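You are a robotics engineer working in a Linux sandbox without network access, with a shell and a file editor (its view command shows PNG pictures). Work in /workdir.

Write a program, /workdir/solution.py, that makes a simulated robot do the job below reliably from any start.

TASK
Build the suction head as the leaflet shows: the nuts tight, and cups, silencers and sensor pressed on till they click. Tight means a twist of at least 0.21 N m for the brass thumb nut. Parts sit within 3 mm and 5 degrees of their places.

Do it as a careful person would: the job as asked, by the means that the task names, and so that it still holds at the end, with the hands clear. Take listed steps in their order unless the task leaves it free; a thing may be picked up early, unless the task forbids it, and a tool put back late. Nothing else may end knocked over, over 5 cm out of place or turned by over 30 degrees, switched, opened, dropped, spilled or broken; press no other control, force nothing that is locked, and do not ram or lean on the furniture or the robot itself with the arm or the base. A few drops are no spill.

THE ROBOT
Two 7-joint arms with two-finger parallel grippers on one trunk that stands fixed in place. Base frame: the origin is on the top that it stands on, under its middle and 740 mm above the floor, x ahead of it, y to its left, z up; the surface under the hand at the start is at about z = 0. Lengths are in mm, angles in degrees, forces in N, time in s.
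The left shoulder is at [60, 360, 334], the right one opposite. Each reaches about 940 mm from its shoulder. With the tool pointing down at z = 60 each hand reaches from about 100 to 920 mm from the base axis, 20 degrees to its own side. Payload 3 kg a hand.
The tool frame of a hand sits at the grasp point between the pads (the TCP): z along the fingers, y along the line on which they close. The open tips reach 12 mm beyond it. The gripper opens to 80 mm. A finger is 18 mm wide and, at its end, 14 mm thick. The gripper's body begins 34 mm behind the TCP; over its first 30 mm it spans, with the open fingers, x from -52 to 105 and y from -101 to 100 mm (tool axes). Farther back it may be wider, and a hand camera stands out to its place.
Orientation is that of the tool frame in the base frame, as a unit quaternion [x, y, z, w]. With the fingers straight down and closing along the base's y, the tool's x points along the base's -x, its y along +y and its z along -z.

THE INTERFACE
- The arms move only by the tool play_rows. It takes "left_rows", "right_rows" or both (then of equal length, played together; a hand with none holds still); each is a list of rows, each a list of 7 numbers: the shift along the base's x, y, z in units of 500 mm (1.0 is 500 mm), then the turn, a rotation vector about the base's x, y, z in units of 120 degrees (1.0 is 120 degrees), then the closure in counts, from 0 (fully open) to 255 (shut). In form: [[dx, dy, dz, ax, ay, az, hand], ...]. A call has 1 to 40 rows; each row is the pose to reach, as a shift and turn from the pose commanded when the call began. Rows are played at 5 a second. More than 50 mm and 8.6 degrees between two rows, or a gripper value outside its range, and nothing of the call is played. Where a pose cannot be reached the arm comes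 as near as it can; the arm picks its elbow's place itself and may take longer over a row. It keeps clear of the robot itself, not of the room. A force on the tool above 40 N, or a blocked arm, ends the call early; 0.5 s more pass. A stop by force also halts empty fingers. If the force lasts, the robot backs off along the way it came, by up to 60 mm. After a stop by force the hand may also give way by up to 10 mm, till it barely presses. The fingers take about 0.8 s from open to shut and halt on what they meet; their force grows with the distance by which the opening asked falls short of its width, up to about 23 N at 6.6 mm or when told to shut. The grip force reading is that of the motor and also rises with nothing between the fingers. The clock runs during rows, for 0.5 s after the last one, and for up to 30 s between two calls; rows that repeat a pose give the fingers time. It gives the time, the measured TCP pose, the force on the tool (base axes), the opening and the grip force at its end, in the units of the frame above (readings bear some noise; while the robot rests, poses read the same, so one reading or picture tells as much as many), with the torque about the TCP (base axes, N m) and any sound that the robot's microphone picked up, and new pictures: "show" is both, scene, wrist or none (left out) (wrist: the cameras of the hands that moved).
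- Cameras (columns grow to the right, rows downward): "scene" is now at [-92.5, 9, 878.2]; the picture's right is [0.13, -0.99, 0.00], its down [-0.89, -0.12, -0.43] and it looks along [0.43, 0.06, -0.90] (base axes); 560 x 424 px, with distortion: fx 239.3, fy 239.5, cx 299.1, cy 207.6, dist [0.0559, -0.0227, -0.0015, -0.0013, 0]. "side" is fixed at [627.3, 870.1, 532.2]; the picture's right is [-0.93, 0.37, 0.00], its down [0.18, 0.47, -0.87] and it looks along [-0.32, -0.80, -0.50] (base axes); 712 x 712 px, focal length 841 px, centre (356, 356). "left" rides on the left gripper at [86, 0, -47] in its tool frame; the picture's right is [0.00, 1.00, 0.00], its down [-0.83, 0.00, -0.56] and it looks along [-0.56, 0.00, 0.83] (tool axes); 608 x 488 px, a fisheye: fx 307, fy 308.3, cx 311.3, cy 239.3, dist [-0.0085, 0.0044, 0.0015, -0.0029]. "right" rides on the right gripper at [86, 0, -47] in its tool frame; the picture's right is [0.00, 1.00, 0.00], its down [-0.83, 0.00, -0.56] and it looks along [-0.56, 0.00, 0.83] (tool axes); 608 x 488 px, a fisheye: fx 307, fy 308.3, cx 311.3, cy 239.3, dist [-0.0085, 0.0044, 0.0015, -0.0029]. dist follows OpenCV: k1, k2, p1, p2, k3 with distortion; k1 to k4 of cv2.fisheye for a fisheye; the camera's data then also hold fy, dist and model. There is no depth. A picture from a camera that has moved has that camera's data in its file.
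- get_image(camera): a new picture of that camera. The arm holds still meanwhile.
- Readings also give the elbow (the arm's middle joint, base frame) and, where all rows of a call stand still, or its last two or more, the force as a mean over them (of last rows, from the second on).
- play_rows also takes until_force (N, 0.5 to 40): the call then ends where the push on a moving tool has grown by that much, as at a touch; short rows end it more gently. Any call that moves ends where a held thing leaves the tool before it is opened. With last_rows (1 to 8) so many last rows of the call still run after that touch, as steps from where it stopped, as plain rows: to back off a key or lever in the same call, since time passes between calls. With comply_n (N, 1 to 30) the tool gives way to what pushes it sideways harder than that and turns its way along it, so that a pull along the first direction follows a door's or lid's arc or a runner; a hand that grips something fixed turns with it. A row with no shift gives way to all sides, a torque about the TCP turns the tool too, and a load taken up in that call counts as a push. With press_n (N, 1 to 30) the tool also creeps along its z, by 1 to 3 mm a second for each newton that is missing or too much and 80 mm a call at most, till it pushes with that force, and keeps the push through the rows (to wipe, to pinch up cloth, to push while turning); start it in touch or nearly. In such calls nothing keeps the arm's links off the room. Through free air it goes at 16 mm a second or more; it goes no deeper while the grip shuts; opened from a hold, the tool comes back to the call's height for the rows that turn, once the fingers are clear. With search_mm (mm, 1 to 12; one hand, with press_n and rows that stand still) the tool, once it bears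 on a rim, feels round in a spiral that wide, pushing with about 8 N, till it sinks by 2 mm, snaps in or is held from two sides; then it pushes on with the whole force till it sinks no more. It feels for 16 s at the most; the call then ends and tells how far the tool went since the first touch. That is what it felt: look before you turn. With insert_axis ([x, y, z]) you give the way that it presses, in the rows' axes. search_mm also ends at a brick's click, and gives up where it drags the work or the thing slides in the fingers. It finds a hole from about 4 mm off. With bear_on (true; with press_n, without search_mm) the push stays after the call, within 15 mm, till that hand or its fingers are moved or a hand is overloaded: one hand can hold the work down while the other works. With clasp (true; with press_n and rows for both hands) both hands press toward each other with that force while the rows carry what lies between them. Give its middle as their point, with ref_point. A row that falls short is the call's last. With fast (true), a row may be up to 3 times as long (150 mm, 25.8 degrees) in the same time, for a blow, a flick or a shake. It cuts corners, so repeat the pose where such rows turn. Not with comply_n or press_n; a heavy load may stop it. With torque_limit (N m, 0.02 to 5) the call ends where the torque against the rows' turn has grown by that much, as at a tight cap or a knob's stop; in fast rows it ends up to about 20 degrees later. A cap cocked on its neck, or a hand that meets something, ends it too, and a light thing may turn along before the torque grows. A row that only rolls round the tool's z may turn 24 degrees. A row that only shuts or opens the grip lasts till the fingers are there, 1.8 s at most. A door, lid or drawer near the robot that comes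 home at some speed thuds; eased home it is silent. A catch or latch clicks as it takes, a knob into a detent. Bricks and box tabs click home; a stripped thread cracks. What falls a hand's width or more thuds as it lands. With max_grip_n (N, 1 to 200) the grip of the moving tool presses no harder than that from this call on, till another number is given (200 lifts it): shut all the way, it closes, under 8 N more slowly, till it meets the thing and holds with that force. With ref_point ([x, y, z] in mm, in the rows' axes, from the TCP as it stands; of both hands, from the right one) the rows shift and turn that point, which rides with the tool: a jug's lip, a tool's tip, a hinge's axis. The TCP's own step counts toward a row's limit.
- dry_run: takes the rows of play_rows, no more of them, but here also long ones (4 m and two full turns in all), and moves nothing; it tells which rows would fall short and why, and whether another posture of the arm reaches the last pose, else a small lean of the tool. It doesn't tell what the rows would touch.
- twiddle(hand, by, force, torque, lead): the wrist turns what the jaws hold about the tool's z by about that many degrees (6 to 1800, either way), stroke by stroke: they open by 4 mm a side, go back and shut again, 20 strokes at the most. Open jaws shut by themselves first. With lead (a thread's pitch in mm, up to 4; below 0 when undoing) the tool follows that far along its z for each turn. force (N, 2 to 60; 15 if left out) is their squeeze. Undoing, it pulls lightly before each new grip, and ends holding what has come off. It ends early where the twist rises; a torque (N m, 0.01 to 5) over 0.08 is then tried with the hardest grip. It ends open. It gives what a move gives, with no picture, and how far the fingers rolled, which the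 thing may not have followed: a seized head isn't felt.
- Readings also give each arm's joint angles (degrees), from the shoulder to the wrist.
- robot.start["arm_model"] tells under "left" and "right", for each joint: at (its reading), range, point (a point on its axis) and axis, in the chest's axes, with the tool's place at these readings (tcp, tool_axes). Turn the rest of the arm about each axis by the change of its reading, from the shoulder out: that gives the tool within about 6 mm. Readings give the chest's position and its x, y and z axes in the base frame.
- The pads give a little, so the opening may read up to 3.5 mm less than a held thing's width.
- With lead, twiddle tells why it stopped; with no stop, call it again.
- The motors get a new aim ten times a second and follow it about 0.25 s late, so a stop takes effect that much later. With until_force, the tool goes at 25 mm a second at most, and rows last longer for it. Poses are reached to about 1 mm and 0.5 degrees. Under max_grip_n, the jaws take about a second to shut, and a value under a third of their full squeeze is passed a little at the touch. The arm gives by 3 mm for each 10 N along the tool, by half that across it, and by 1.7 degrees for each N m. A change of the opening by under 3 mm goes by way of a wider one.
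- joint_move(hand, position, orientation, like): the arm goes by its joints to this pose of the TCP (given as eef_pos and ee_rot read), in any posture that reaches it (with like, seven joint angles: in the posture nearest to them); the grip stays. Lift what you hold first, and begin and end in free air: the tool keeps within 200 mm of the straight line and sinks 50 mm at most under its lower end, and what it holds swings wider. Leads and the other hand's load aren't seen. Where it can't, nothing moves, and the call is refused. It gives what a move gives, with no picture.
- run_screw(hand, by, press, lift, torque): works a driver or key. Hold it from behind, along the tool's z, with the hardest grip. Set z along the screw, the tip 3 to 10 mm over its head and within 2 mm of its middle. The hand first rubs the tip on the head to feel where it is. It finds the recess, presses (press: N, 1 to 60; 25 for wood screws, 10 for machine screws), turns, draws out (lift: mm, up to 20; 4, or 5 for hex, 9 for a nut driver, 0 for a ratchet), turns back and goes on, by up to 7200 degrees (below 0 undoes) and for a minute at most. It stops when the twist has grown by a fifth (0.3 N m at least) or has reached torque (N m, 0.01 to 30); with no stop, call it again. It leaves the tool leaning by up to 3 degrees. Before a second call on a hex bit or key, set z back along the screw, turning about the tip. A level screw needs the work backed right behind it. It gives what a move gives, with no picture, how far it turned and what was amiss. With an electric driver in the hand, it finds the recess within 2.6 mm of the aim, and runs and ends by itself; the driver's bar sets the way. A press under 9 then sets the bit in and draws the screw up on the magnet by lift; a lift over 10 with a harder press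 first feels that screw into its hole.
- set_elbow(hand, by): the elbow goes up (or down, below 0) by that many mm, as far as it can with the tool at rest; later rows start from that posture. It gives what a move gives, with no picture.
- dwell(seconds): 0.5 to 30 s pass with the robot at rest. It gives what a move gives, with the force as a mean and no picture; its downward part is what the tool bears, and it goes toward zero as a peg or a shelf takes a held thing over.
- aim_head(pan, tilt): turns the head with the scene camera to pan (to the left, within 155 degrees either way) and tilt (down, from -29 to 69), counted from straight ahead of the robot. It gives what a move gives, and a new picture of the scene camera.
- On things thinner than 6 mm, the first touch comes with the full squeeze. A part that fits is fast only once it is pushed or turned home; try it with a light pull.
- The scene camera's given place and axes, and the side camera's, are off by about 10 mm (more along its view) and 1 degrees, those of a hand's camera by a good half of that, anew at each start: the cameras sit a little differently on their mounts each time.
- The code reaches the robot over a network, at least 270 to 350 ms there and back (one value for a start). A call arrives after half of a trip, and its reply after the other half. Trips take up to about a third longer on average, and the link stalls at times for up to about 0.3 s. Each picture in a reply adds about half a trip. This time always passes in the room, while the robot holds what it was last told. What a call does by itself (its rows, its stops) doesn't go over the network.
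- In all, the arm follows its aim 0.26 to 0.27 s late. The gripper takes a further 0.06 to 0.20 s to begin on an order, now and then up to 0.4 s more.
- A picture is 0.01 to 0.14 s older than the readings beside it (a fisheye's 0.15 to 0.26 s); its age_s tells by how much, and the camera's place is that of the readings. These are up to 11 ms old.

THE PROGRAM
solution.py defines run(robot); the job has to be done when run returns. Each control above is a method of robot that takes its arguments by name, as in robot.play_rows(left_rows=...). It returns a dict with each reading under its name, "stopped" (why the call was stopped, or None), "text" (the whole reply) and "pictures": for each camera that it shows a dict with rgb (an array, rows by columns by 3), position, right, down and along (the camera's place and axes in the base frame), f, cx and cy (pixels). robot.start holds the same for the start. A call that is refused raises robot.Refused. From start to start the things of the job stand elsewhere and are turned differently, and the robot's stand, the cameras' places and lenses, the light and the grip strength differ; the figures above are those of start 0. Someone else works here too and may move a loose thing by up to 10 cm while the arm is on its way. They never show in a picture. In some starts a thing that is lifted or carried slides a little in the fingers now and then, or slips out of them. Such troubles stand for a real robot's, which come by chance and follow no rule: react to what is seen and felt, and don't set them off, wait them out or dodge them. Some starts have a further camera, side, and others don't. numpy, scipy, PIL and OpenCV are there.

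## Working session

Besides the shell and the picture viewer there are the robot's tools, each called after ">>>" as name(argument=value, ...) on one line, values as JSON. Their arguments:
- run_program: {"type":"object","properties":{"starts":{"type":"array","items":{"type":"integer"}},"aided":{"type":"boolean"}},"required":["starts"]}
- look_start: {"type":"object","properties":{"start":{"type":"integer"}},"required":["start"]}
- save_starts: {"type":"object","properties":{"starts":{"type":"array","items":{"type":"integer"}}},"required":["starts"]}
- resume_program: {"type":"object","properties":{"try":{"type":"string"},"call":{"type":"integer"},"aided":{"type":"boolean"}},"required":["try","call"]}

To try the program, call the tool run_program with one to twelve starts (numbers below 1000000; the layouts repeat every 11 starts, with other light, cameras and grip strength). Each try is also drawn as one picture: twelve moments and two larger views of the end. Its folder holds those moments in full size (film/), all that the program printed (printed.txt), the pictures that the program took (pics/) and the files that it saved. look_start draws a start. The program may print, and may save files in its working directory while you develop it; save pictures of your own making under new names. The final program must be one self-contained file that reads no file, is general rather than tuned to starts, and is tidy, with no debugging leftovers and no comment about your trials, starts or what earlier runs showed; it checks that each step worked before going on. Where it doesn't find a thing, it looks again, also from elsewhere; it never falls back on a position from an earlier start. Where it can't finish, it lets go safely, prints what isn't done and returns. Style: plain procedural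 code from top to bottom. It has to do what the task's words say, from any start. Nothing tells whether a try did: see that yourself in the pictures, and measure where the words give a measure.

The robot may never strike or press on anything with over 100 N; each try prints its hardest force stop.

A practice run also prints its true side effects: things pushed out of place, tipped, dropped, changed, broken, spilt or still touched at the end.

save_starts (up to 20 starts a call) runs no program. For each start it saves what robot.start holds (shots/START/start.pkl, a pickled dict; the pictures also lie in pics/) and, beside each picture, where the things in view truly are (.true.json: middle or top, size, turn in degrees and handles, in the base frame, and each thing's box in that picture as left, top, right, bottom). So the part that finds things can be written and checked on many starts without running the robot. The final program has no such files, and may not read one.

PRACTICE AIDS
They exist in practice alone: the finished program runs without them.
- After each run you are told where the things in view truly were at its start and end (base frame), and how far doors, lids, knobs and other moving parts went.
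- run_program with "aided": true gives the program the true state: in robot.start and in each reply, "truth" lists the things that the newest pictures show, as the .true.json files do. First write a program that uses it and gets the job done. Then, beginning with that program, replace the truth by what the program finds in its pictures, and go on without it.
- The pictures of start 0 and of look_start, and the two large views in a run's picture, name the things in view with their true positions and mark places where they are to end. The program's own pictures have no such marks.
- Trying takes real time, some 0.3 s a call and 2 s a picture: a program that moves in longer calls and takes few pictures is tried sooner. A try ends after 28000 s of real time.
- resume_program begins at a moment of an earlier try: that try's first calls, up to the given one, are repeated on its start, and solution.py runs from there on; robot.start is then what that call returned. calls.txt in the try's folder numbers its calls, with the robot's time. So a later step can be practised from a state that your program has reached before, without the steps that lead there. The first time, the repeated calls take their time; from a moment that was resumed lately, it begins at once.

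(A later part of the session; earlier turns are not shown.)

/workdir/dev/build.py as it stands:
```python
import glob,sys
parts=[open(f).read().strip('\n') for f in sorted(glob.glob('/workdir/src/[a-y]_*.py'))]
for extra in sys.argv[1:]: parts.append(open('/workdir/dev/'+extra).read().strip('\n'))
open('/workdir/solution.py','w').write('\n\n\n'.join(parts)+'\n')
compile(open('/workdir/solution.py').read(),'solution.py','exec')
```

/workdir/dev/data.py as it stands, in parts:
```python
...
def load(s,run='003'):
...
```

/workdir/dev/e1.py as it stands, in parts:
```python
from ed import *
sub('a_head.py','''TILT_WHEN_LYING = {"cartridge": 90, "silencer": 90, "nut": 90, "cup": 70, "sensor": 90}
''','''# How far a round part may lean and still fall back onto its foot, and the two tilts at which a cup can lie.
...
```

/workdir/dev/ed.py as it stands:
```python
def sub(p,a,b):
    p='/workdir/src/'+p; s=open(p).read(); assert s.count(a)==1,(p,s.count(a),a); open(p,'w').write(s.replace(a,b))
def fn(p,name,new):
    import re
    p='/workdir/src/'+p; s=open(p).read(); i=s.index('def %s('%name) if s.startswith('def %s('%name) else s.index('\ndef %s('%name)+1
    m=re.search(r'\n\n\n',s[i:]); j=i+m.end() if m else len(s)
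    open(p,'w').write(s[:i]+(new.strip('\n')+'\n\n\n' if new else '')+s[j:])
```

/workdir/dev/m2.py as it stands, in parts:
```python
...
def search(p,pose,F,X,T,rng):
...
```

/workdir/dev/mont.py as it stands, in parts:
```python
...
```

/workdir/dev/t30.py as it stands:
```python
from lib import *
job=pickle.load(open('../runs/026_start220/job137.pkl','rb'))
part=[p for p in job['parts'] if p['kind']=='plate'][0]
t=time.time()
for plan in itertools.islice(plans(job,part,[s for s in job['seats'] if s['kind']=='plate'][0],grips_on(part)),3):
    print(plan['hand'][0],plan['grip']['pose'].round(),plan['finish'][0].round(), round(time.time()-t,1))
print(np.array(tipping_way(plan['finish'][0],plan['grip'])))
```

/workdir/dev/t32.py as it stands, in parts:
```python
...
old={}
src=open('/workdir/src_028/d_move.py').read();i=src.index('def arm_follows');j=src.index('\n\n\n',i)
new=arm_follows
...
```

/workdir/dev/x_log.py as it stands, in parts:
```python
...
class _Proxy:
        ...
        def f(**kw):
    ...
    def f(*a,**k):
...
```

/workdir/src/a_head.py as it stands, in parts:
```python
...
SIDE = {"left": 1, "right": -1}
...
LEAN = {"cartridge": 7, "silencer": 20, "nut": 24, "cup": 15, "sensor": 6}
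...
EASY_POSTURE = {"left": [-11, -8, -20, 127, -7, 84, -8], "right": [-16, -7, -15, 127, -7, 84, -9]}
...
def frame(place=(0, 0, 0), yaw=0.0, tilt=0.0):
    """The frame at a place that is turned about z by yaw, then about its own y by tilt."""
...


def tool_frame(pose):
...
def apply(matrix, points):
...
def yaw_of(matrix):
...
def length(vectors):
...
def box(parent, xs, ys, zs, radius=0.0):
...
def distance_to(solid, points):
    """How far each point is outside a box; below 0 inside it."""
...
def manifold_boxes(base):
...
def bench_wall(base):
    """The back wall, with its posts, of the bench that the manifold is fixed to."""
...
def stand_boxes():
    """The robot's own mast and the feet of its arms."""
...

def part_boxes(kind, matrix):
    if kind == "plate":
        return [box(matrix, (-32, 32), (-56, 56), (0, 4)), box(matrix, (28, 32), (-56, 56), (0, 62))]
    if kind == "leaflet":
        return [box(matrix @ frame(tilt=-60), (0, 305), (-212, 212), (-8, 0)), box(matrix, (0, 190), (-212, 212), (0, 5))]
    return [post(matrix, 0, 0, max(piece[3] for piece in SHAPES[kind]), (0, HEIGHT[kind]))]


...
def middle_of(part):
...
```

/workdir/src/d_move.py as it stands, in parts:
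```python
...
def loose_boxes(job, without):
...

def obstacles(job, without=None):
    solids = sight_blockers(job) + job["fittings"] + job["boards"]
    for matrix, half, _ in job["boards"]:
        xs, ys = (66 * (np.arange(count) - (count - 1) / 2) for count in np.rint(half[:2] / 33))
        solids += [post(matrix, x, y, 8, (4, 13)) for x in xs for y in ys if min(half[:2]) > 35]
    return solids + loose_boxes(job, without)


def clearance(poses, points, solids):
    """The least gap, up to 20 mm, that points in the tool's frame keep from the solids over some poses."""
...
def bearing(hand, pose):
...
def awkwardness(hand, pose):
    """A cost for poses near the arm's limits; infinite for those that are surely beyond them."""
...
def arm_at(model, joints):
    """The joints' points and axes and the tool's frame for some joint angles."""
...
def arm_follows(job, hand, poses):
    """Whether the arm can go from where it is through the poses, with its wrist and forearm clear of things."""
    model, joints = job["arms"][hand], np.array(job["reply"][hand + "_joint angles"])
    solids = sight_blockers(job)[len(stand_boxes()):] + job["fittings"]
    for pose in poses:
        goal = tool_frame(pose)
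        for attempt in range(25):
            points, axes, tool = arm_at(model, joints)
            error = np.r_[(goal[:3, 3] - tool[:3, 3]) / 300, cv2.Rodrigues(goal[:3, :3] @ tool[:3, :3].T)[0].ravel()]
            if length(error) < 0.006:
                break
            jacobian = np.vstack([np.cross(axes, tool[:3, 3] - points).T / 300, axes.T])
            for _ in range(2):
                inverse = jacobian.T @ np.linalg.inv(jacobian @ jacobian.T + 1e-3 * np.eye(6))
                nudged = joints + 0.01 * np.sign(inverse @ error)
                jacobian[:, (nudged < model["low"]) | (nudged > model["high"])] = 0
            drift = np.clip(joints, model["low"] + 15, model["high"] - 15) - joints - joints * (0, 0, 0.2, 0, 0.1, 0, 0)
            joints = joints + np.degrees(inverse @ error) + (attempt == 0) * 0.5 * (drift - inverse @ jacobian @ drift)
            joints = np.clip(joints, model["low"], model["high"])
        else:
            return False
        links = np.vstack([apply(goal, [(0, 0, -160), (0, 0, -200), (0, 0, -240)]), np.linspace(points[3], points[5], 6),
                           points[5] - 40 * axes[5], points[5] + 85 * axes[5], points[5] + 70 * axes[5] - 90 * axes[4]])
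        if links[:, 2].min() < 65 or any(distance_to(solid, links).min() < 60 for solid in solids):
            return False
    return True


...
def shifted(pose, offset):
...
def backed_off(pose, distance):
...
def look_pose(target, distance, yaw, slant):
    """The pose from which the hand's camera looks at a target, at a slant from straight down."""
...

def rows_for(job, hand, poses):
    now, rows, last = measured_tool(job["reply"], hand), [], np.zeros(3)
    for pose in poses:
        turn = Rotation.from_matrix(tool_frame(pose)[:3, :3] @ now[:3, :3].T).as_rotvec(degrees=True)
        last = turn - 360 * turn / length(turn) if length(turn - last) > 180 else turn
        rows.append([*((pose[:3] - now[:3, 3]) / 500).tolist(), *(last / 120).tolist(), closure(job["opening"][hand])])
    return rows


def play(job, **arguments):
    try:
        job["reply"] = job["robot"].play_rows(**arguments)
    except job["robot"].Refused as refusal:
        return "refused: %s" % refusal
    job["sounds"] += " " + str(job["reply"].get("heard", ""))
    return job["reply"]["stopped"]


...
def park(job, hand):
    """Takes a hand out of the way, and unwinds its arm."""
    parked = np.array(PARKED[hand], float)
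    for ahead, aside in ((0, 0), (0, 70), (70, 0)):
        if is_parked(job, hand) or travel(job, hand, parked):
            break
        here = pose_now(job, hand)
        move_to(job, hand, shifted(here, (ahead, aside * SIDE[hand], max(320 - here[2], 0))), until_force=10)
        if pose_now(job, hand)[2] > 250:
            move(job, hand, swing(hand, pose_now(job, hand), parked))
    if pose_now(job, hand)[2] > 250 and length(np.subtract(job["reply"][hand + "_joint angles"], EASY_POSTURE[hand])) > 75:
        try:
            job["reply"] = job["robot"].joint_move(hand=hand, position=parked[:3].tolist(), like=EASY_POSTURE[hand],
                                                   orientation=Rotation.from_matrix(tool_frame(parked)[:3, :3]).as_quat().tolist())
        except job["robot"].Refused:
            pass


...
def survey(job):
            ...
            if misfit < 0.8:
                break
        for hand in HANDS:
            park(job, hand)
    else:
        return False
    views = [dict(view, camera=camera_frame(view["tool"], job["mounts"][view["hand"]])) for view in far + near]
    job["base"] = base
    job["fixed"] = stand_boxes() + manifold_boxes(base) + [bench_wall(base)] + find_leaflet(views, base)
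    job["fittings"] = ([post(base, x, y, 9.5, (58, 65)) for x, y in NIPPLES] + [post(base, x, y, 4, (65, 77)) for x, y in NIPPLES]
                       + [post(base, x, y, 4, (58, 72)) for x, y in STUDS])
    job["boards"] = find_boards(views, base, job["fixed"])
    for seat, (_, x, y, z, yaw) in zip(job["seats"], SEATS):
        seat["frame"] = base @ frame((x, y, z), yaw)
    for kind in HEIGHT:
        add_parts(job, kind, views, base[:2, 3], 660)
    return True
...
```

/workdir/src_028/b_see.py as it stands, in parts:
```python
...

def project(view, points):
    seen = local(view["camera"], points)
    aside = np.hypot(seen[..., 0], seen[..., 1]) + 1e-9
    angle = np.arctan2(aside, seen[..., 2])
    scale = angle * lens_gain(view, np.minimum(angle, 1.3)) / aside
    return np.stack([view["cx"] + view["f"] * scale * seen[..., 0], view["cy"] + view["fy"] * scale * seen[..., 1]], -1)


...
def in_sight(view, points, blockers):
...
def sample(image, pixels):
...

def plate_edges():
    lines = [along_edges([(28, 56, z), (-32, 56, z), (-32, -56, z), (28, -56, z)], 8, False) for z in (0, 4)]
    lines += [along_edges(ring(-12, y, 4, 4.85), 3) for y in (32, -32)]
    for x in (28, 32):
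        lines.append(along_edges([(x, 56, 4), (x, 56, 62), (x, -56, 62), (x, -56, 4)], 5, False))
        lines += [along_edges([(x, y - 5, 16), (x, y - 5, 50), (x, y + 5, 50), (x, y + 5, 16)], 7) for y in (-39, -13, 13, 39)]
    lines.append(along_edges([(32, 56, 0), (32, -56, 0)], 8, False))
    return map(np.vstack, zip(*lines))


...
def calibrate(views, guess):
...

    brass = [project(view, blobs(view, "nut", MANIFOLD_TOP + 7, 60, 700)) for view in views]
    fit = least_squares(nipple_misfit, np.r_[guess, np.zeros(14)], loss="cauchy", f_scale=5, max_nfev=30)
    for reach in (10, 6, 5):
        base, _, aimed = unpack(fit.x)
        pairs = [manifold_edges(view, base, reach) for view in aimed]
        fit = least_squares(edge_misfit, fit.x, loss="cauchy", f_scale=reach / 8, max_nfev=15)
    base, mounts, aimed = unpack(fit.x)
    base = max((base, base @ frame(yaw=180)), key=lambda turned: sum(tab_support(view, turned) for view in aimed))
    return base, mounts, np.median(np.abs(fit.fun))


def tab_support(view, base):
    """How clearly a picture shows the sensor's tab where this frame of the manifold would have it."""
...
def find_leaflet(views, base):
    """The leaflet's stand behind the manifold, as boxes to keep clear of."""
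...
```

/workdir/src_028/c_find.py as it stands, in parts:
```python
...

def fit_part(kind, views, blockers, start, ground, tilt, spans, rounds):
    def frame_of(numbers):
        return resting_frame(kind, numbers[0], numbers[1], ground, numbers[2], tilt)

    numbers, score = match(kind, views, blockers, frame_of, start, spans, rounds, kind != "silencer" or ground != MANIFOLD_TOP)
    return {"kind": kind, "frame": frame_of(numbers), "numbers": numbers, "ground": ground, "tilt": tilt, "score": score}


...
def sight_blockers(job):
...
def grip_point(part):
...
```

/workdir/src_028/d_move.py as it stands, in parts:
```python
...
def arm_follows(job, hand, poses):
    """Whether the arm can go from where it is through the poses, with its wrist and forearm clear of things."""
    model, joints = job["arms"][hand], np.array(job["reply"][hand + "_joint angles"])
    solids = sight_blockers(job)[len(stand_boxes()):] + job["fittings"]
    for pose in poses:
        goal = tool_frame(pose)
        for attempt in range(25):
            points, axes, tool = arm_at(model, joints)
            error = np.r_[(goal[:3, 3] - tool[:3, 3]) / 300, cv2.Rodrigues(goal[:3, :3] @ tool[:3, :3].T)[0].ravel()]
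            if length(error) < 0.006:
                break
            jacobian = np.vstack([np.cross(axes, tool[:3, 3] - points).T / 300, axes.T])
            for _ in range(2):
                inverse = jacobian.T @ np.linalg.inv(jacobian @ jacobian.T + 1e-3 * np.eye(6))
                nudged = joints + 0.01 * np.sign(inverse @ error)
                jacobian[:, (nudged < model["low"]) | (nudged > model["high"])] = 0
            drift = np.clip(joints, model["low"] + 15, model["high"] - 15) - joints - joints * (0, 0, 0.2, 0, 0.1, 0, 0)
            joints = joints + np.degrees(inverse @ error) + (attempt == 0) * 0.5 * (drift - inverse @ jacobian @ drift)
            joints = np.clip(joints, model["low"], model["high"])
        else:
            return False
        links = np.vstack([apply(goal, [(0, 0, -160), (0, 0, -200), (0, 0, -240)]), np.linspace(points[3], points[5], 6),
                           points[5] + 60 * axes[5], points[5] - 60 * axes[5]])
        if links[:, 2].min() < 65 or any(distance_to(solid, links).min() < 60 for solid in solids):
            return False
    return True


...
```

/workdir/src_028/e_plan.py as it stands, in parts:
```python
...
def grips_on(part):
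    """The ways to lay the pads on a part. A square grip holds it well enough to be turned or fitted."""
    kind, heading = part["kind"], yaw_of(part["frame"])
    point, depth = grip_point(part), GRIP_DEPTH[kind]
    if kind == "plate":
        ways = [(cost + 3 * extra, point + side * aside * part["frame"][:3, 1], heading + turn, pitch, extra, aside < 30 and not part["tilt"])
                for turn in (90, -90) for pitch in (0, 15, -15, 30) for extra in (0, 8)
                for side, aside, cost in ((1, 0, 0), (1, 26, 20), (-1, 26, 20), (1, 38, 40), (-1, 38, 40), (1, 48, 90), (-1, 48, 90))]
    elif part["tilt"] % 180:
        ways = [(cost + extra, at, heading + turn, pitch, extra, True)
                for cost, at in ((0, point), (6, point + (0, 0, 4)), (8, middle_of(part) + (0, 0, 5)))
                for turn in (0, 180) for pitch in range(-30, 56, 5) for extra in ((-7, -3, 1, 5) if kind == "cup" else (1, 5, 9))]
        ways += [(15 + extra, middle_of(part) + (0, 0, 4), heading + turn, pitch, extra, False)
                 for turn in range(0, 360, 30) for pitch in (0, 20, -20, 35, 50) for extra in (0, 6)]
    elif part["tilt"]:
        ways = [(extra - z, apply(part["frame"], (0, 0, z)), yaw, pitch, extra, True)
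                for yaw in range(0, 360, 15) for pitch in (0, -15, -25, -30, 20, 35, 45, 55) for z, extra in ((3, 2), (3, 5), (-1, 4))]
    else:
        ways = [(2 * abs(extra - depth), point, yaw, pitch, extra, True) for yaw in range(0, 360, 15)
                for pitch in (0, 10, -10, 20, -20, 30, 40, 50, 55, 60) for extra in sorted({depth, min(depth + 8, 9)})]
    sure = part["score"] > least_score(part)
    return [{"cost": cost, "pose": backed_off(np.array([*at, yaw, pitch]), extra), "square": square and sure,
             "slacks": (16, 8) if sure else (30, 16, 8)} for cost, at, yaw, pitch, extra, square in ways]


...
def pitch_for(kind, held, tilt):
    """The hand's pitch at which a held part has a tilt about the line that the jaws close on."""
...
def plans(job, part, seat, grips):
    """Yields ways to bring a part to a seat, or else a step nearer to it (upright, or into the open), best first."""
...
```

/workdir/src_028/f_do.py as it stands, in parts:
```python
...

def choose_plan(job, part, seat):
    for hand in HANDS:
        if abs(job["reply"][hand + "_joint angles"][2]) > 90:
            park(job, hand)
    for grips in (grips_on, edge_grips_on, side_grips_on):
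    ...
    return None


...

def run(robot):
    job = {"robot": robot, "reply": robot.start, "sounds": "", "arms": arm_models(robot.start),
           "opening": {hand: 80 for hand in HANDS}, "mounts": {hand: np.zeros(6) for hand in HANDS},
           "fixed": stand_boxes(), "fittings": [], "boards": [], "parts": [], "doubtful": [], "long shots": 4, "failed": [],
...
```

```bash
cd /workdir/dev; cat > e_tmp.py <<'E'
from ed import *
sub('d_move.py','''points[5] + 85 * axes[5], points[5] + 70 * axes[5] - 90 * axes[4]])''','''points[5] + 76 * axes[5], points[5] + 60 * axes[5] - 90 * axes[4]])''')
E
python e_tmp.py; cat > t33.py <<'E'
from lib import *
for d,n,c in (('340',378,(118,-19)),('340',521,(560,55)),('332',443,(522,485))):
    fs=[f for f in sorted(glob.glob('../runs/028_start%s/job*.pkl'%d)) if int(f[-7:-4])>=n]
    job=pickle.load(open(fs[0],'rb'));job['fixed']=job['fixed'][:-2]+[bench_wall(job['base'])]+job['fixed'][-2:]
    part=min(job['parts'],key=lambda p:length(middle_of(p)[:2]-c));seat=[s for s in job['seats'] if s['kind']==part['kind']][0]
    print(d,' '.join('%s%d/%d>%s'%(p['hand'][0],*p['grip']['pose'][3:],p['finish'][0][[0,1,3,4]].round().astype(int)) for p in itertools.islice(plans(job,part,seat,grips_on(part)),5)))
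# real clearances of the links
for s in range(330,342):
    C=pickle.load(open('../runs/028_start%d/calls.pkl'%s,'rb'));J={int(f[-7:-4]):f for f in glob.glob('../runs/028_start%d/job*.pkl'%s)};job=None;res=[]
    for n,name,kw,r in C:
        if n in J: job=pickle.load(open(J[n],'rb'));solids=sight_blockers(job)[len(stand_boxes()):]+job['fittings']+[bench_wall(job['base'])]+loose_boxes(job,None)
        if job and name=='play_rows':
            h='left' if 'left_rows' in kw else 'right';points,axes,goal=arm_at(job['arms'][h],np.array(r[h+'_joint angles']))
            links=np.vstack([apply(goal,[(0,0,-160),(0,0,-200),(0,0,-240)]),np.linspace(points[3],points[5],6),points[5]-40*axes[5],points[5]+76*axes[5],points[5]+60*axes[5]-90*axes[4]])
            g=np.min([distance_to(so,links) for so in solids]+[links[:,2]],axis=0);res.append((round(g.min()),n,int(g.argmin())))
    print(s,sorted(res)[:3])
E
python t33.py
```

```text
340 r30/55>[200 -23  90  55] r30/50>[200 -23  90  50] l300/60>[161 -98 240  60] l300/55>[161 -98 240  55] r30/60>[200 -23  90  60]
340 r181/-15>[584 200 180  62] r181/-15>[584 200 180  62] r181/-10>[586 200 180  59] r181/-20>[584 200 180  56] l181/-25>[564 122 210  52]
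332 l29/-5>[500 537 270  54] l29/-20>[497 528  30  40] l29/-15>[500 534 270  44] l29/-20>[500 532 270  47] l29/-15>[500 532 270  52]
330 [(73, 318, 0), (73, 319, 0), (73, 320, 0)]
331 [(81, 222, 11), (81, 223, 11), (86, 138, 2)]
332 [(-8, 490, 2), (14, 437, 2), (24, 487, 2)]
333 [(31, 109, 2), (32, 98, 11), (32, 99, 11)]
334 [(31, 24, 2), (47, 21, 2), (50, 22, 2)]
335 [(66, 237, 11), (66, 238, 11), (67, 234, 11)]
336 [(45, 494, 2), (74, 492, 2), (74, 493, 2)]
337 [(57, 449, 11), (57, 450, 11), (57, 451, 11)]
338 [(66, 310, 11), (66, 312, 11), (66, 313, 11)]
339 [(85, 102, 11), (85, 103, 11), (86, 101, 11)]
340 [(45, 384, 10), (45, 385, 10), (46, 386, 10)]
341 [(76, 476, 11), (76, 477, 11), (78, 213, 2)]
```

```bash
cd /workdir/dev; cat > e_tmp.py <<'E'
from ed import *
sub('d_move.py','''points[5] - 40 * axes[5], points[5] + 76 * axes[5], points[5] + 60 * axes[5] - 90 * axes[4]])
        if links[:, 2].min() < 65 or''','''points[5] + 60 * axes[5], points[5] - 60 * axes[5]])
        bulge = points[5] + 92 * axes[5]
        if min(bulge[2], *links[:, 2]) < 65 or''')
E
python e_tmp.py; sed -i '/^# real/,$d' t33.py; python t33.py; python t32.py
```

```text
340 l315/55>[161 -98 240  55] r30/55>[200 -23  90  55] r30/50>[200 -23  90  50] l300/60>[161 -98 240  60] l315/60>[161 -98 240  60]
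340 r181/-15>[522  16 120  62] r181/-15>[522  16 120  62] r181/-10>[586 200 180  59] r181/-20>[584 200 180  56] l181/-25>[564 122 210  52]
332 l29/-5>[500 537 270  54] l29/-20>[497 528  30  40] l29/-15>[500 534 270  44] l29/-20>[500 532 270  47] l29/-15>[500 532 270  52]
330 l255/40 |  | l280/45 |
330 l255/40 |  | l280/45 |
336 l270/50 l225/50 l240/50 l270/40 |  | l270/45 l270/45 |
336 l270/50 l225/50 l240/50 l270/40 |  | l270/45 l270/45 |
340 l315/55 r30/55 r30/50 l300/60 l315/60 l300/55 r30/60 l285/55 l285/50 l315/50 r15/50 l270/40 l345/40 r30/55 l0/40 r0/40 r30/60 r15/40 l345/40 r345/40 r0/40 |
340 l315/55 r30/55 r30/50 l300/60 l315/60 l300/55 r30/60 l285/55 l285/50 l315/50 r15/50 l270/40 l345/40 r30/55 l0/40 r0/40 r30/60 r15/40 l345/40 r345/40 r0/40 |
332 l270/55 l270/50 l270/60 l255/50 l270/50 l270/55 l225/55 |
332 l270/55 l270/50 l270/60 l255/50 l270/50 l270/55 l225/55 |
337 l270/55 l270/60 l270/55 l270/60 l255/60 l255/55 l255/60 l270/50 l285/55 l285/50 l270/50 l255/50 |
337 l270/55 l270/60 l270/55 l270/60 l255/60 l255/55 l255/60 l270/50 l285/55 l285/50 l270/50 l255/50 |
339 r60/55 r75/55 r75/50 r60/50 r45/55 r30/55 r90/50 r75/50 r60/60 r90/60 r45/60 r15/40 r15/40 |
339 r60/55 r75/55 r75/50 r60/50 r45/55 r30/55 r90/50 r75/50 r60/60 r90/60 r45/60 r15/40 r15/40 |
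```

```bash
cd /workdir/dev; python build.py; cat > lint.py <<'E'
import ast,re,builtins,collections
s=open('/workdir/solution.py').read();t=ast.parse(s)
loads=collections.Counter(n.id for n in ast.walk(t) if isinstance(n,ast.Name) and isinstance(n.ctx,ast.Load))
top=set()
for n in t.body:
    if isinstance(n,ast.FunctionDef): top.add(n.name)
    elif isinstance(n,ast.Assign): top|={x.id for g in n.targets for x in ast.walk(g) if isinstance(x,ast.Name)}
    elif isinstance(n,(ast.Import,ast.ImportFrom)): top|={a.asname or a.name for a in n.names}
print('unused',[x for x in top if not loads[x]])
for f in t.body:
    if isinstance(f,ast.FunctionDef):
        st={n.id for n in ast.walk(f) if isinstance(n,ast.Name) and isinstance(n.ctx,ast.Store)}|{a.arg for a in ast.walk(f) if isinstance(a,ast.arg)}|{g.name for g in ast.walk(f) if isinstance(g,ast.FunctionDef)}
        ld={n.id for n in ast.walk(f) if isinstance(n,ast.Name) and isinstance(n.ctx,ast.Load)}
        if st-ld-{'_',f.name}: print(f.name,'unused locals',st-ld-{'_',f.name})
        if ld-st-top-set(dir(builtins)): print(f.name,'UNDEFINED',ld-st-top-set(dir(builtins)))
        if (st-{f.name})&top: print(f.name,'shadows',(st-{f.name})&top)
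L=s.split('\n');print(len(L),'lines; longest',max(map(len,L)),'over 130:',sum(len(l)>130 for l in L),'over 120:',sum(len(l)>120 for l in L))
print('no doc:',[f.name for f in t.body if isinstance(f,ast.FunctionDef) and not ast.get_docstring(f) and f.end_lineno-f.lineno>4])
print('blank runs',len(re.findall(r'\n{4,}',s)))
E
python lint.py; python - <<'E'
import re,glob
for f in sorted(glob.glob('/workdir/runs/028*/log.txt')):
    o=[];cur=None
    for l in open(f):
        if '> twist_nut' in l: cur=[]
        m=re.search(r' M(-?\d\.\d\d)',l)
        if m and cur is not None: cur.append(float(m.group(1)))
        if '< twist_nut' in l: o.append((l.split()[2][0],cur[-1:]));cur=None
    print(f[-11:-8],o)
E
```

```text
unused ['run']
calibrate shadows {'turned'}
play UNDEFINED {'refusal'}
pitch_for unused locals {'kind'}
1724 lines; longest 150 over 130: 23 over 120: 80
no doc: ['part_boxes', 'project', 'plate_edges', 'fit_part', 'surface_points', 'obstacles', 'rows_for', 'play', 'choose_plan', 'run']
blank runs 0
330 [('T', [0.56]), ('T', [0.36]), ('T', [0.44]), ('T', [0.4])]
331 [('T', [0.44]), ('T', [0.48]), ('T', [0.38]), ('T', [0.56])]
332 [('T', [0.39]), ('T', [0.43]), ('T', [0.44]), ('T', [0.41])]
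333 [('T', [0.59]), ('T', [0.63]), ('T', [0.3]), ('T', [0.47])]
334 [('T', [0.35]), ('T', [0.3]), ('T', [0.34]), ('T', [0.31])]
335 [('T', [0.4]), ('T', [0.35]), ('T', [0.41]), ('T', [0.42])]
336 [('T', [0.52]), ('T', [0.32]), ('T', [0.38]), ('T', [0.48])]
337 [('T', [0.36]), ('T', [0.48]), ('T', [0.52]), ('T', [0.42])]
338 [('T', [0.39]), ('T', [0.32]), ('T', [0.36]), ('T', [0.44])]
339 [('T', [0.36]), ('T', [0.37]), ('T', [0.31]), ('T', [0.39])]
340 [('T', [0.34]), ('T', [0.38]), ('T', [0.42]), ('T', [0.34])]
341 [('T', [0.31]), ('T', [0.44]), ('T', [0.34]), ('T', [0.39])]
```

```bash
cd /workdir/src; awk 'length>130 {print FILENAME":"FNR": "$0}' *.py; grep -n "pitch_for(" *.py | cut -c1-120
```

```text
b_see.py:82:     """The middles, on the level z, of the patches of a colour, beside some known posts, with areas (square mm) between two sizes."""
c_find.py:14:         floors = manifold_boxes(job["base"]) + [part_boxes("plate", seat["frame"])[0] for seat in job["filled"] if seat["kind"] == "plate"]
c_find.py:93:             shades = cv2.GaussianBlur(np.sqrt(sample(view["rgb"], project(view, points)).mean(2, dtype=np.float32) + 10), (0, 0), 0.6)
d_move.py:159:     """The poses up from start, through the corners and down to end, or None if they don't keep a gap. It may narrow at the ends."""
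d_move.py:289:                                                    orientation=Rotation.from_matrix(tool_frame(parked)[:3, :3]).as_quat().tolist())
d_move.py:304:     play(job, show="wrist", **{hand + "_rows": rows_for(job, hand, (way + [way[-1]] * count)[:count]) for hand, way in ways.items()})
d_move.py:327:         job["fixed"] = stand_boxes() + manifold_boxes(base) + [bench_wall(base)] + part_boxes("leaflet", base @ frame((150, 0, 0)))
d_move.py:331:             poses = [look_pose(apply(base, (along, side * aside, 60)), distance, side * yaw, slant) for along, aside, distance, yaw, slant
d_move.py:378:         if length(middle_of(part)[:2] - place[:2]) < 150 and sum(in_sight(view, grip_point(part), blockers) for view in views) > 1:
d_move.py:387:     """Goes over the table and the head till no part of a kind is lacking. Failing that, it takes up the likeliest doubtful find."""
d_move.py:389:     for x, y, slant in ((-170, 0, 25), (0, 160, 50), (0, -160, 50), (90, 0, 40), (-60, 0, 50), (0, 430, 25), (0, -430, 25), (0, 0, 20)):
e_plan.py:8:         ways = [(cost + 3 * extra, point + side * aside * part["frame"][:3, 1], heading + turn, pitch, extra, aside < 30 and not part["tilt"])
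e_plan.py:10:                 for side, aside, cost in ((1, 0, 0), (1, 26, 20), (-1, 26, 20), (1, 38, 40), (-1, 38, 40), (1, 48, 90), (-1, 48, 90))]
e_plan.py:19:                 for yaw in range(0, 360, 15) for pitch in (0, -15, -25, -30, 20, 35, 45, 55) for z, extra in ((3, 2), (3, 5), (-1, 4))]
e_plan.py:32:     poses = [backed_off(np.array([*point, yaw, pitch]), extra) for yaw in range(0, 360, 10) for pitch in (0, -15, 15, 30, 45, 55) for extra in (5, 9)]
e_plan.py:33:     return [{"cost": abs(aside), "pose": shifted(pose, aside * tool_frame(pose)[:3, 1]), "square": False, "slacks": (7,), "aside": aside}
e_plan.py:38:     """Ways to get a standing part out of a corner: the fingers stop just short of it and creep on, to pinch it with their edges."""
e_plan.py:42:         return [{"cost": abs(aside), "pose": np.array([*apply(part["frame"], (30, aside, 72.5)), yaw_of(part["frame"]) + turn, 0]),
e_plan.py:136:     """The arc on which a fingertip pushes a side plate that lies on its wall, by the top of its upright foot, over onto that foot."""
e_plan.py:187:             room = 20 if kind == "nut" and seat else clearance([pose] + [backed_off(pose, 22), backed_off(pose, 45)] * bool(pitch), points, solids)
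e_plan.py:211:                 reach = awkwardness(hand, np.r_[goal["frame"][:3, 3], bearing(hand, goal["frame"][:, 3]) - 45 * SIDE[hand], 0]) if goal else 0
f_do.py:8:         reply = job["robot"].dry_run(**{hand + "_rows": rows_for(job, hand, there + [plan["grip"]["pose"]] + on + plan["finish"])})
f_do.py:327:     others = sorted((other for other in job["parts"] if other is not part), key=lambda other: length(middle_of(other) - middle_of(part)))
e_plan.py:113:def pitch_for(kind, held, tilt):
e_plan.py:120:    pose = np.array([0, 0, 0, 0, pitch_for(seat["kind"], held, 0)])
e_plan.py:167:        end = pitch_for(kind, held, LEAN[kind] * share if part["tilt"] != 180 else np.copysign(90, share) 
```

```bash
cd /workdir/dev; cat > e_tmp.py <<'E'
from ed import *
sub('b_see.py','''"""The middles, on the level z, of the patches of a colour, beside some known posts, with areas (square mm) between two sizes."""''','''"""The middles, on the level z, of the patches of a colour and size (square mm) that are not some known posts."""''')
sub('b_see.py','key=lambda turned: sum(tab_support(view, turned) for','key=lambda matrix: sum(tab_support(view, matrix) for')
sub('b_see.py','''def project(view, points):
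''','''def project(view, points):
    """The pixels at which a view shows some points."""
''')
sub('b_see.py','''def plate_edges():
''','''def plate_edges():
    """Points and directions on the edges of a side plate: its foot with two holes, and its wall with four slots."""
''')
sub('a_head.py','''def part_boxes(kind, matrix):
''','''def part_boxes(kind, matrix):
    """The boxes that enclose a thing."""
''')
sub('c_find.py','''        floors = manifold_boxes(job["base"]) + [part_boxes("plate", seat["frame"])[0] for seat in job["filled"] if seat["kind"] == "plate"]
''','''        floors = [part_boxes("plate", seat["frame"])[0] for seat in job["filled"] if seat["kind"] == "plate"]
        floors += manifold_boxes(job["base"])
''')
sub('c_find.py','''def fit_part(kind, views, blockers, start, ground, tilt, spans, rounds):
''','''def fit_part(kind, views, blockers, start, ground, tilt, spans, rounds):
    """The part, resting at a tilt on some ground, whose x, y and yaw near start best explain the views."""
''')
sub('c_find.py','''            shades = cv2.GaussianBlur(np.sqrt(sample(view["rgb"], project(view, points)).mean(2, dtype=np.float32) + 10), (0, 0), 0.6)
''','''            grey = sample(view["rgb"], project(view, points)).mean(2, dtype=np.float32)
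            shades = cv2.GaussianBlur(np.sqrt(grey + 10), (0, 0), 0.6)
''')
sub('d_move.py','''"""The poses up from start, through the corners and down to end, or None if they don't keep a gap. It may narrow at the ends."""''','''"""The poses up from start, through the corners and down to end, or None without a gap, which may narrow at the ends."""''')
sub('d_move.py','''def obstacles(job, without=None):
''','''def obstacles(job, without=None):
    """The boxes of everything on the table, but for one loose part."""
''')
sub('d_move.py','''def rows_for(job, hand, poses):
''','''def rows_for(job, hand, poses):
    """The rows that take a hand from where it is through some poses."""
''')
sub('d_move.py','''def play(job, **arguments):
''','''def play(job, **arguments):
    """Plays rows, and keeps the readings and the sounds. Returns why the call was stopped, or None."""
''')
sub('d_move.py','''        try:
            job["reply"] = job["robot"].joint_move(hand=hand, position=parked[:3].tolist(), like=EASY_POSTURE[hand],
                                                   orientation=Rotation.from_matrix(tool_frame(parked)[:3, :3]).as_quat().tolist())
''','''        position, orientation = parked[:3].tolist(), Rotation.from_matrix(tool_frame(parked)[:3, :3]).as_quat().tolist()
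        try:
            job["reply"] = job["robot"].joint_move(hand=hand, position=position, orientation=orientation, like=EASY_POSTURE[hand])
''')
sub('d_move.py','''    play(job, show="wrist", **{hand + "_rows": rows_for(job, hand, (way + [way[-1]] * count)[:count]) for hand, way in ways.items()})
''','''    rows = {hand + "_rows": rows_for(job, hand, (way + [way[-1]] * count)[:count]) for hand, way in ways.items()}
    play(job, show="wrist", **rows)
''')
sub('d_move.py','''        job["fixed"] = stand_boxes() + manifold_boxes(base) + [bench_wall(base)] + part_boxes("leaflet", base @ frame((150, 0, 0)))
''','''        job["fixed"] = stand_boxes() + bench_boxes(base) + part_boxes("leaflet", base @ frame((150, 0, 0)))
''')
sub('d_move.py','''stand_boxes() + manifold_boxes(base) + [bench_wall(base)] + find_leaflet(''','''stand_boxes() + bench_boxes(base) + find_leaflet(''')
fn('a_head.py','bench_wall','''def bench_boxes(base):
    """The manifold, and the back wall of the bench that it is fixed to."""
    return manifold_boxes(base) + [box(base, (412, 500), (-650, 650), (0, 900))]
''')
sub('d_move.py','''            poses = [look_pose(apply(base, (along, side * aside, 60)), distance, side * yaw, slant) for along, aside, distance, yaw, slant
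                     in (''','''            poses = [look_pose(apply(base, (along, side * aside, 60)), distance, side * yaw, slant)
                     for along, aside, distance, yaw, slant
                     in (''')
sub('d_move.py','''        if length(middle_of(part)[:2] - place[:2]) < 150 and sum(in_sight(view, grip_point(part), blockers) for view in views) > 1:
''','''        near = length(middle_of(part)[:2] - place[:2]) < 150
        if near and sum(in_sight(view, grip_point(part), blockers) for view in views) > 1:
''')
sub('d_move.py','''"""Goes over the table and the head till no part of a kind is lacking. Failing that, it takes up the likeliest doubtful find."""''','''"""Goes over the table and the head till no part of a kind is lacking, or else takes up the likeliest doubtful find."""''')
sub('d_move.py','''(90, 0, 40), (-60, 0, 50), (0, 430, 25),''','''(90, 0, 40), (-60, 0, 50),
                        (0, 430, 25),''')
sub('e_plan.py','''        ways = [(cost + 3 * extra, point + side * aside * part["frame"][:3, 1], heading + turn, pitch, extra, aside < 30 and not part["tilt"])
                for turn in (90, -90) for pitch in (0, 15, -15, 30) for extra in (0, 8)
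                for side, aside, cost in ((1, 0, 0), (1, 26, 20), (-1, 26, 20), (1, 38, 40), (-1, 38, 40), (1, 48, 90), (-1, 48, 90))]
''','''        along = part["frame"][:3, 1]
        ways = [(cost + 3 * extra, point + aside * along, heading + turn, pitch, extra, abs(aside) < 30 and not part["tilt"])
                for turn in (90, -90) for pitch in (0, 15, -15, 30) for extra in (0, 8)
                for aside, cost in ((0, 0), (26, 20), (-26, 20), (38, 40), (-38, 40), (48, 90), (-48, 90))]
''')
sub('e_plan.py','''(0, 0, z)), yaw, pitch, extra, True)
                for yaw in range(0, 360, 15) for pitch in (0, -15,''','''(0, 0, z)), yaw, pitch, extra, True) for yaw in range(0, 360, 15)
                for pitch in (0, -15,''')
sub('e_plan.py','''extra) for yaw in range(0, 360, 10) for pitch in (0, -15, 15, 30, 45, 55) for extra in (5, 9)]
    return [{"cost": abs(aside), "pose": shifted(pose, aside * tool_frame(pose)[:3, 1]), "square": False, "slacks": (7,), "aside": aside}
            for pose in poses''','''extra)
             for yaw in range(0, 360, 10) for pitch in (0, -15, 15, 30, 45, 55) for extra in (5, 9)]
    return [{"cost": abs(aside), "pose": shifted(pose, aside * tool_frame(pose)[:3, 1]), "square": False, "slacks": (7,),
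             "aside": aside} for pose in poses''')
sub('e_plan.py','''the fingers stop just short of it and creep on, to pinch it with their edges."""''','''the fingers stop short of it and creep on, to pinch it with their edges."""''')
sub('e_plan.py','''        return [{"cost": abs(aside), "pose": np.array([*apply(part["frame"], (30, aside, 72.5)), yaw_of(part["frame"]) + turn, 0]),
                 "square": False, "slacks": (16, 14), "creep": (0, 0, -2.5)} for turn''','''        heading = yaw_of(part["frame"])
        return [{"cost": abs(aside), "pose": np.array([*apply(part["frame"], (30, aside, 72.5)), heading + turn, 0]),
                 "square": False, "slacks": (16, 14), "creep": (0, 0, -2.5)} for turn''')
sub('e_plan.py','''"""The arc on which a fingertip pushes a side plate that lies on its wall, by the top of its upright foot, over onto that foot."""''','''"""The arc on which a fingertip pushes over a side plate that lies on its wall, by the top of its upright foot."""''')
sub('e_plan.py','''            room = 20 if kind == "nut" and seat else clearance([pose] + [backed_off(pose, 22), backed_off(pose, 45)] * bool(pitch), points, solids)
''','''            leaving = [pose] + [backed_off(pose, 22), backed_off(pose, 45)] * bool(pitch)
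            room = 20 if kind == "nut" and seat else clearance(leaving, points, solids)
''')
sub('e_plan.py','''                reach = awkwardness(hand, np.r_[goal["frame"][:3, 3], bearing(hand, goal["frame"][:, 3]) - 45 * SIDE[hand], 0]) if goal else 0
                options.append((cost + extra + reach, hand, grip, pitch, goal))
''','''                if goal:
                    place = goal["frame"][:3, 3]
                    extra += awkwardness(hand, np.r_[place, bearing(hand, place) - 45 * SIDE[hand], 0])
                options.append((cost + extra, hand, grip, pitch, goal))
''')
sub('e_plan.py','def pitch_for(kind, held, tilt)','def pitch_for(held, tilt)')
sub('e_plan.py','pitch_for(seat["kind"], held, 0)','pitch_for(held, 0)')
sub('e_plan.py','pitch_for(kind, held, LEAN','pitch_for(held, LEAN')
sub('f_do.py','''    try:
        reply = job["robot"].dry_run(**{hand + "_rows": rows_for(job, hand, there + [plan["grip"]["pose"]] + on + plan["finish"])})
''','''    rows = rows_for(job, hand, there + [plan["grip"]["pose"]] + on + plan["finish"])
    try:
        reply = job["robot"].dry_run(**{hand + "_rows": rows})
''')
sub('f_do.py','''    others = sorted((other for other in job["parts"] if other is not part), key=lambda other: length(middle_of(other) - middle_of(part)))
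''','''    others = sorted((other for other in job["parts"] if other is not part),
                    key=lambda other: length(middle_of(other) - middle_of(part)))
''')
sub('f_do.py','''def choose_plan(job, part, seat):
''','''def choose_plan(job, part, seat):
    """The best plan for a part that the arm can follow, with the other hand parked for it, or None."""
''')
sub('f_do.py','''def run(robot):
''','''def run(robot):
    """Maps the table, fits the parts kind by kind, looks the head over, and says what is left undone."""
''')
E
python e_tmp.py; python build.py; python lint.py; python t33.py
```

```text
unused ['run']
play UNDEFINED {'refusal'}
1747 lines; longest 130 over 130: 0 over 120: 63
no doc: ['surface_points']
blank runs 0
Traceback (most recent call last):
  File "/workdir/dev/t33.py", line 4, in <module>
    job=pickle.load(open(fs[0],'rb'));job['fixed']=job['fixed'][:-2]+[bench_wall(job['base'])]+job['fixed'][-2:]
                                                                      ^^^^^^^^^^
NameError: name 'bench_wall' is not defined
```

```bash
cd /workdir/dev; echo 'def bench_wall(b): return bench_boxes(b)[-1]' >> lib.py; python t33.py; python t30.py | head -3; grep -n -E "open\(|pickle|_say|print\(" ../solution.py; cp -r ../src ../src_029; cp ../solution.py ../solution_029.py
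```

```text
340 l315/55>[161 -98 240  55] r30/55>[200 -23  90  55] r30/50>[200 -23  90  50] l300/60>[161 -98 240  60] l315/60>[161 -98 240  60]
340 r181/-15>[522  16 120  62] r181/-15>[522  16 120  62] r181/-10>[586 200 180  59] r181/-20>[584 200 180  56] l181/-25>[564 122 210  52]
332 l29/-5>[500 537 270  54] l29/-20>[497 528  30  40] l29/-15>[500 534 270  44] l29/-20>[500 532 270  47] l29/-15>[500 532 270  52]
r [ 572. -335.   56.   -0.    0.] [ 560. -375.   56.    0.    0.] 0.3
r [ 572. -335.   56.   -0.  -15.] [ 560. -375.   56.    0.  -15.] 0.5
r [ 572. -335.   56.  180.    0.] [ 547. -367.   56.  120.    0.] 0.7
1746:    print("Not done: " + ", ".join(undone) if undone else "The suction head is built.")
```

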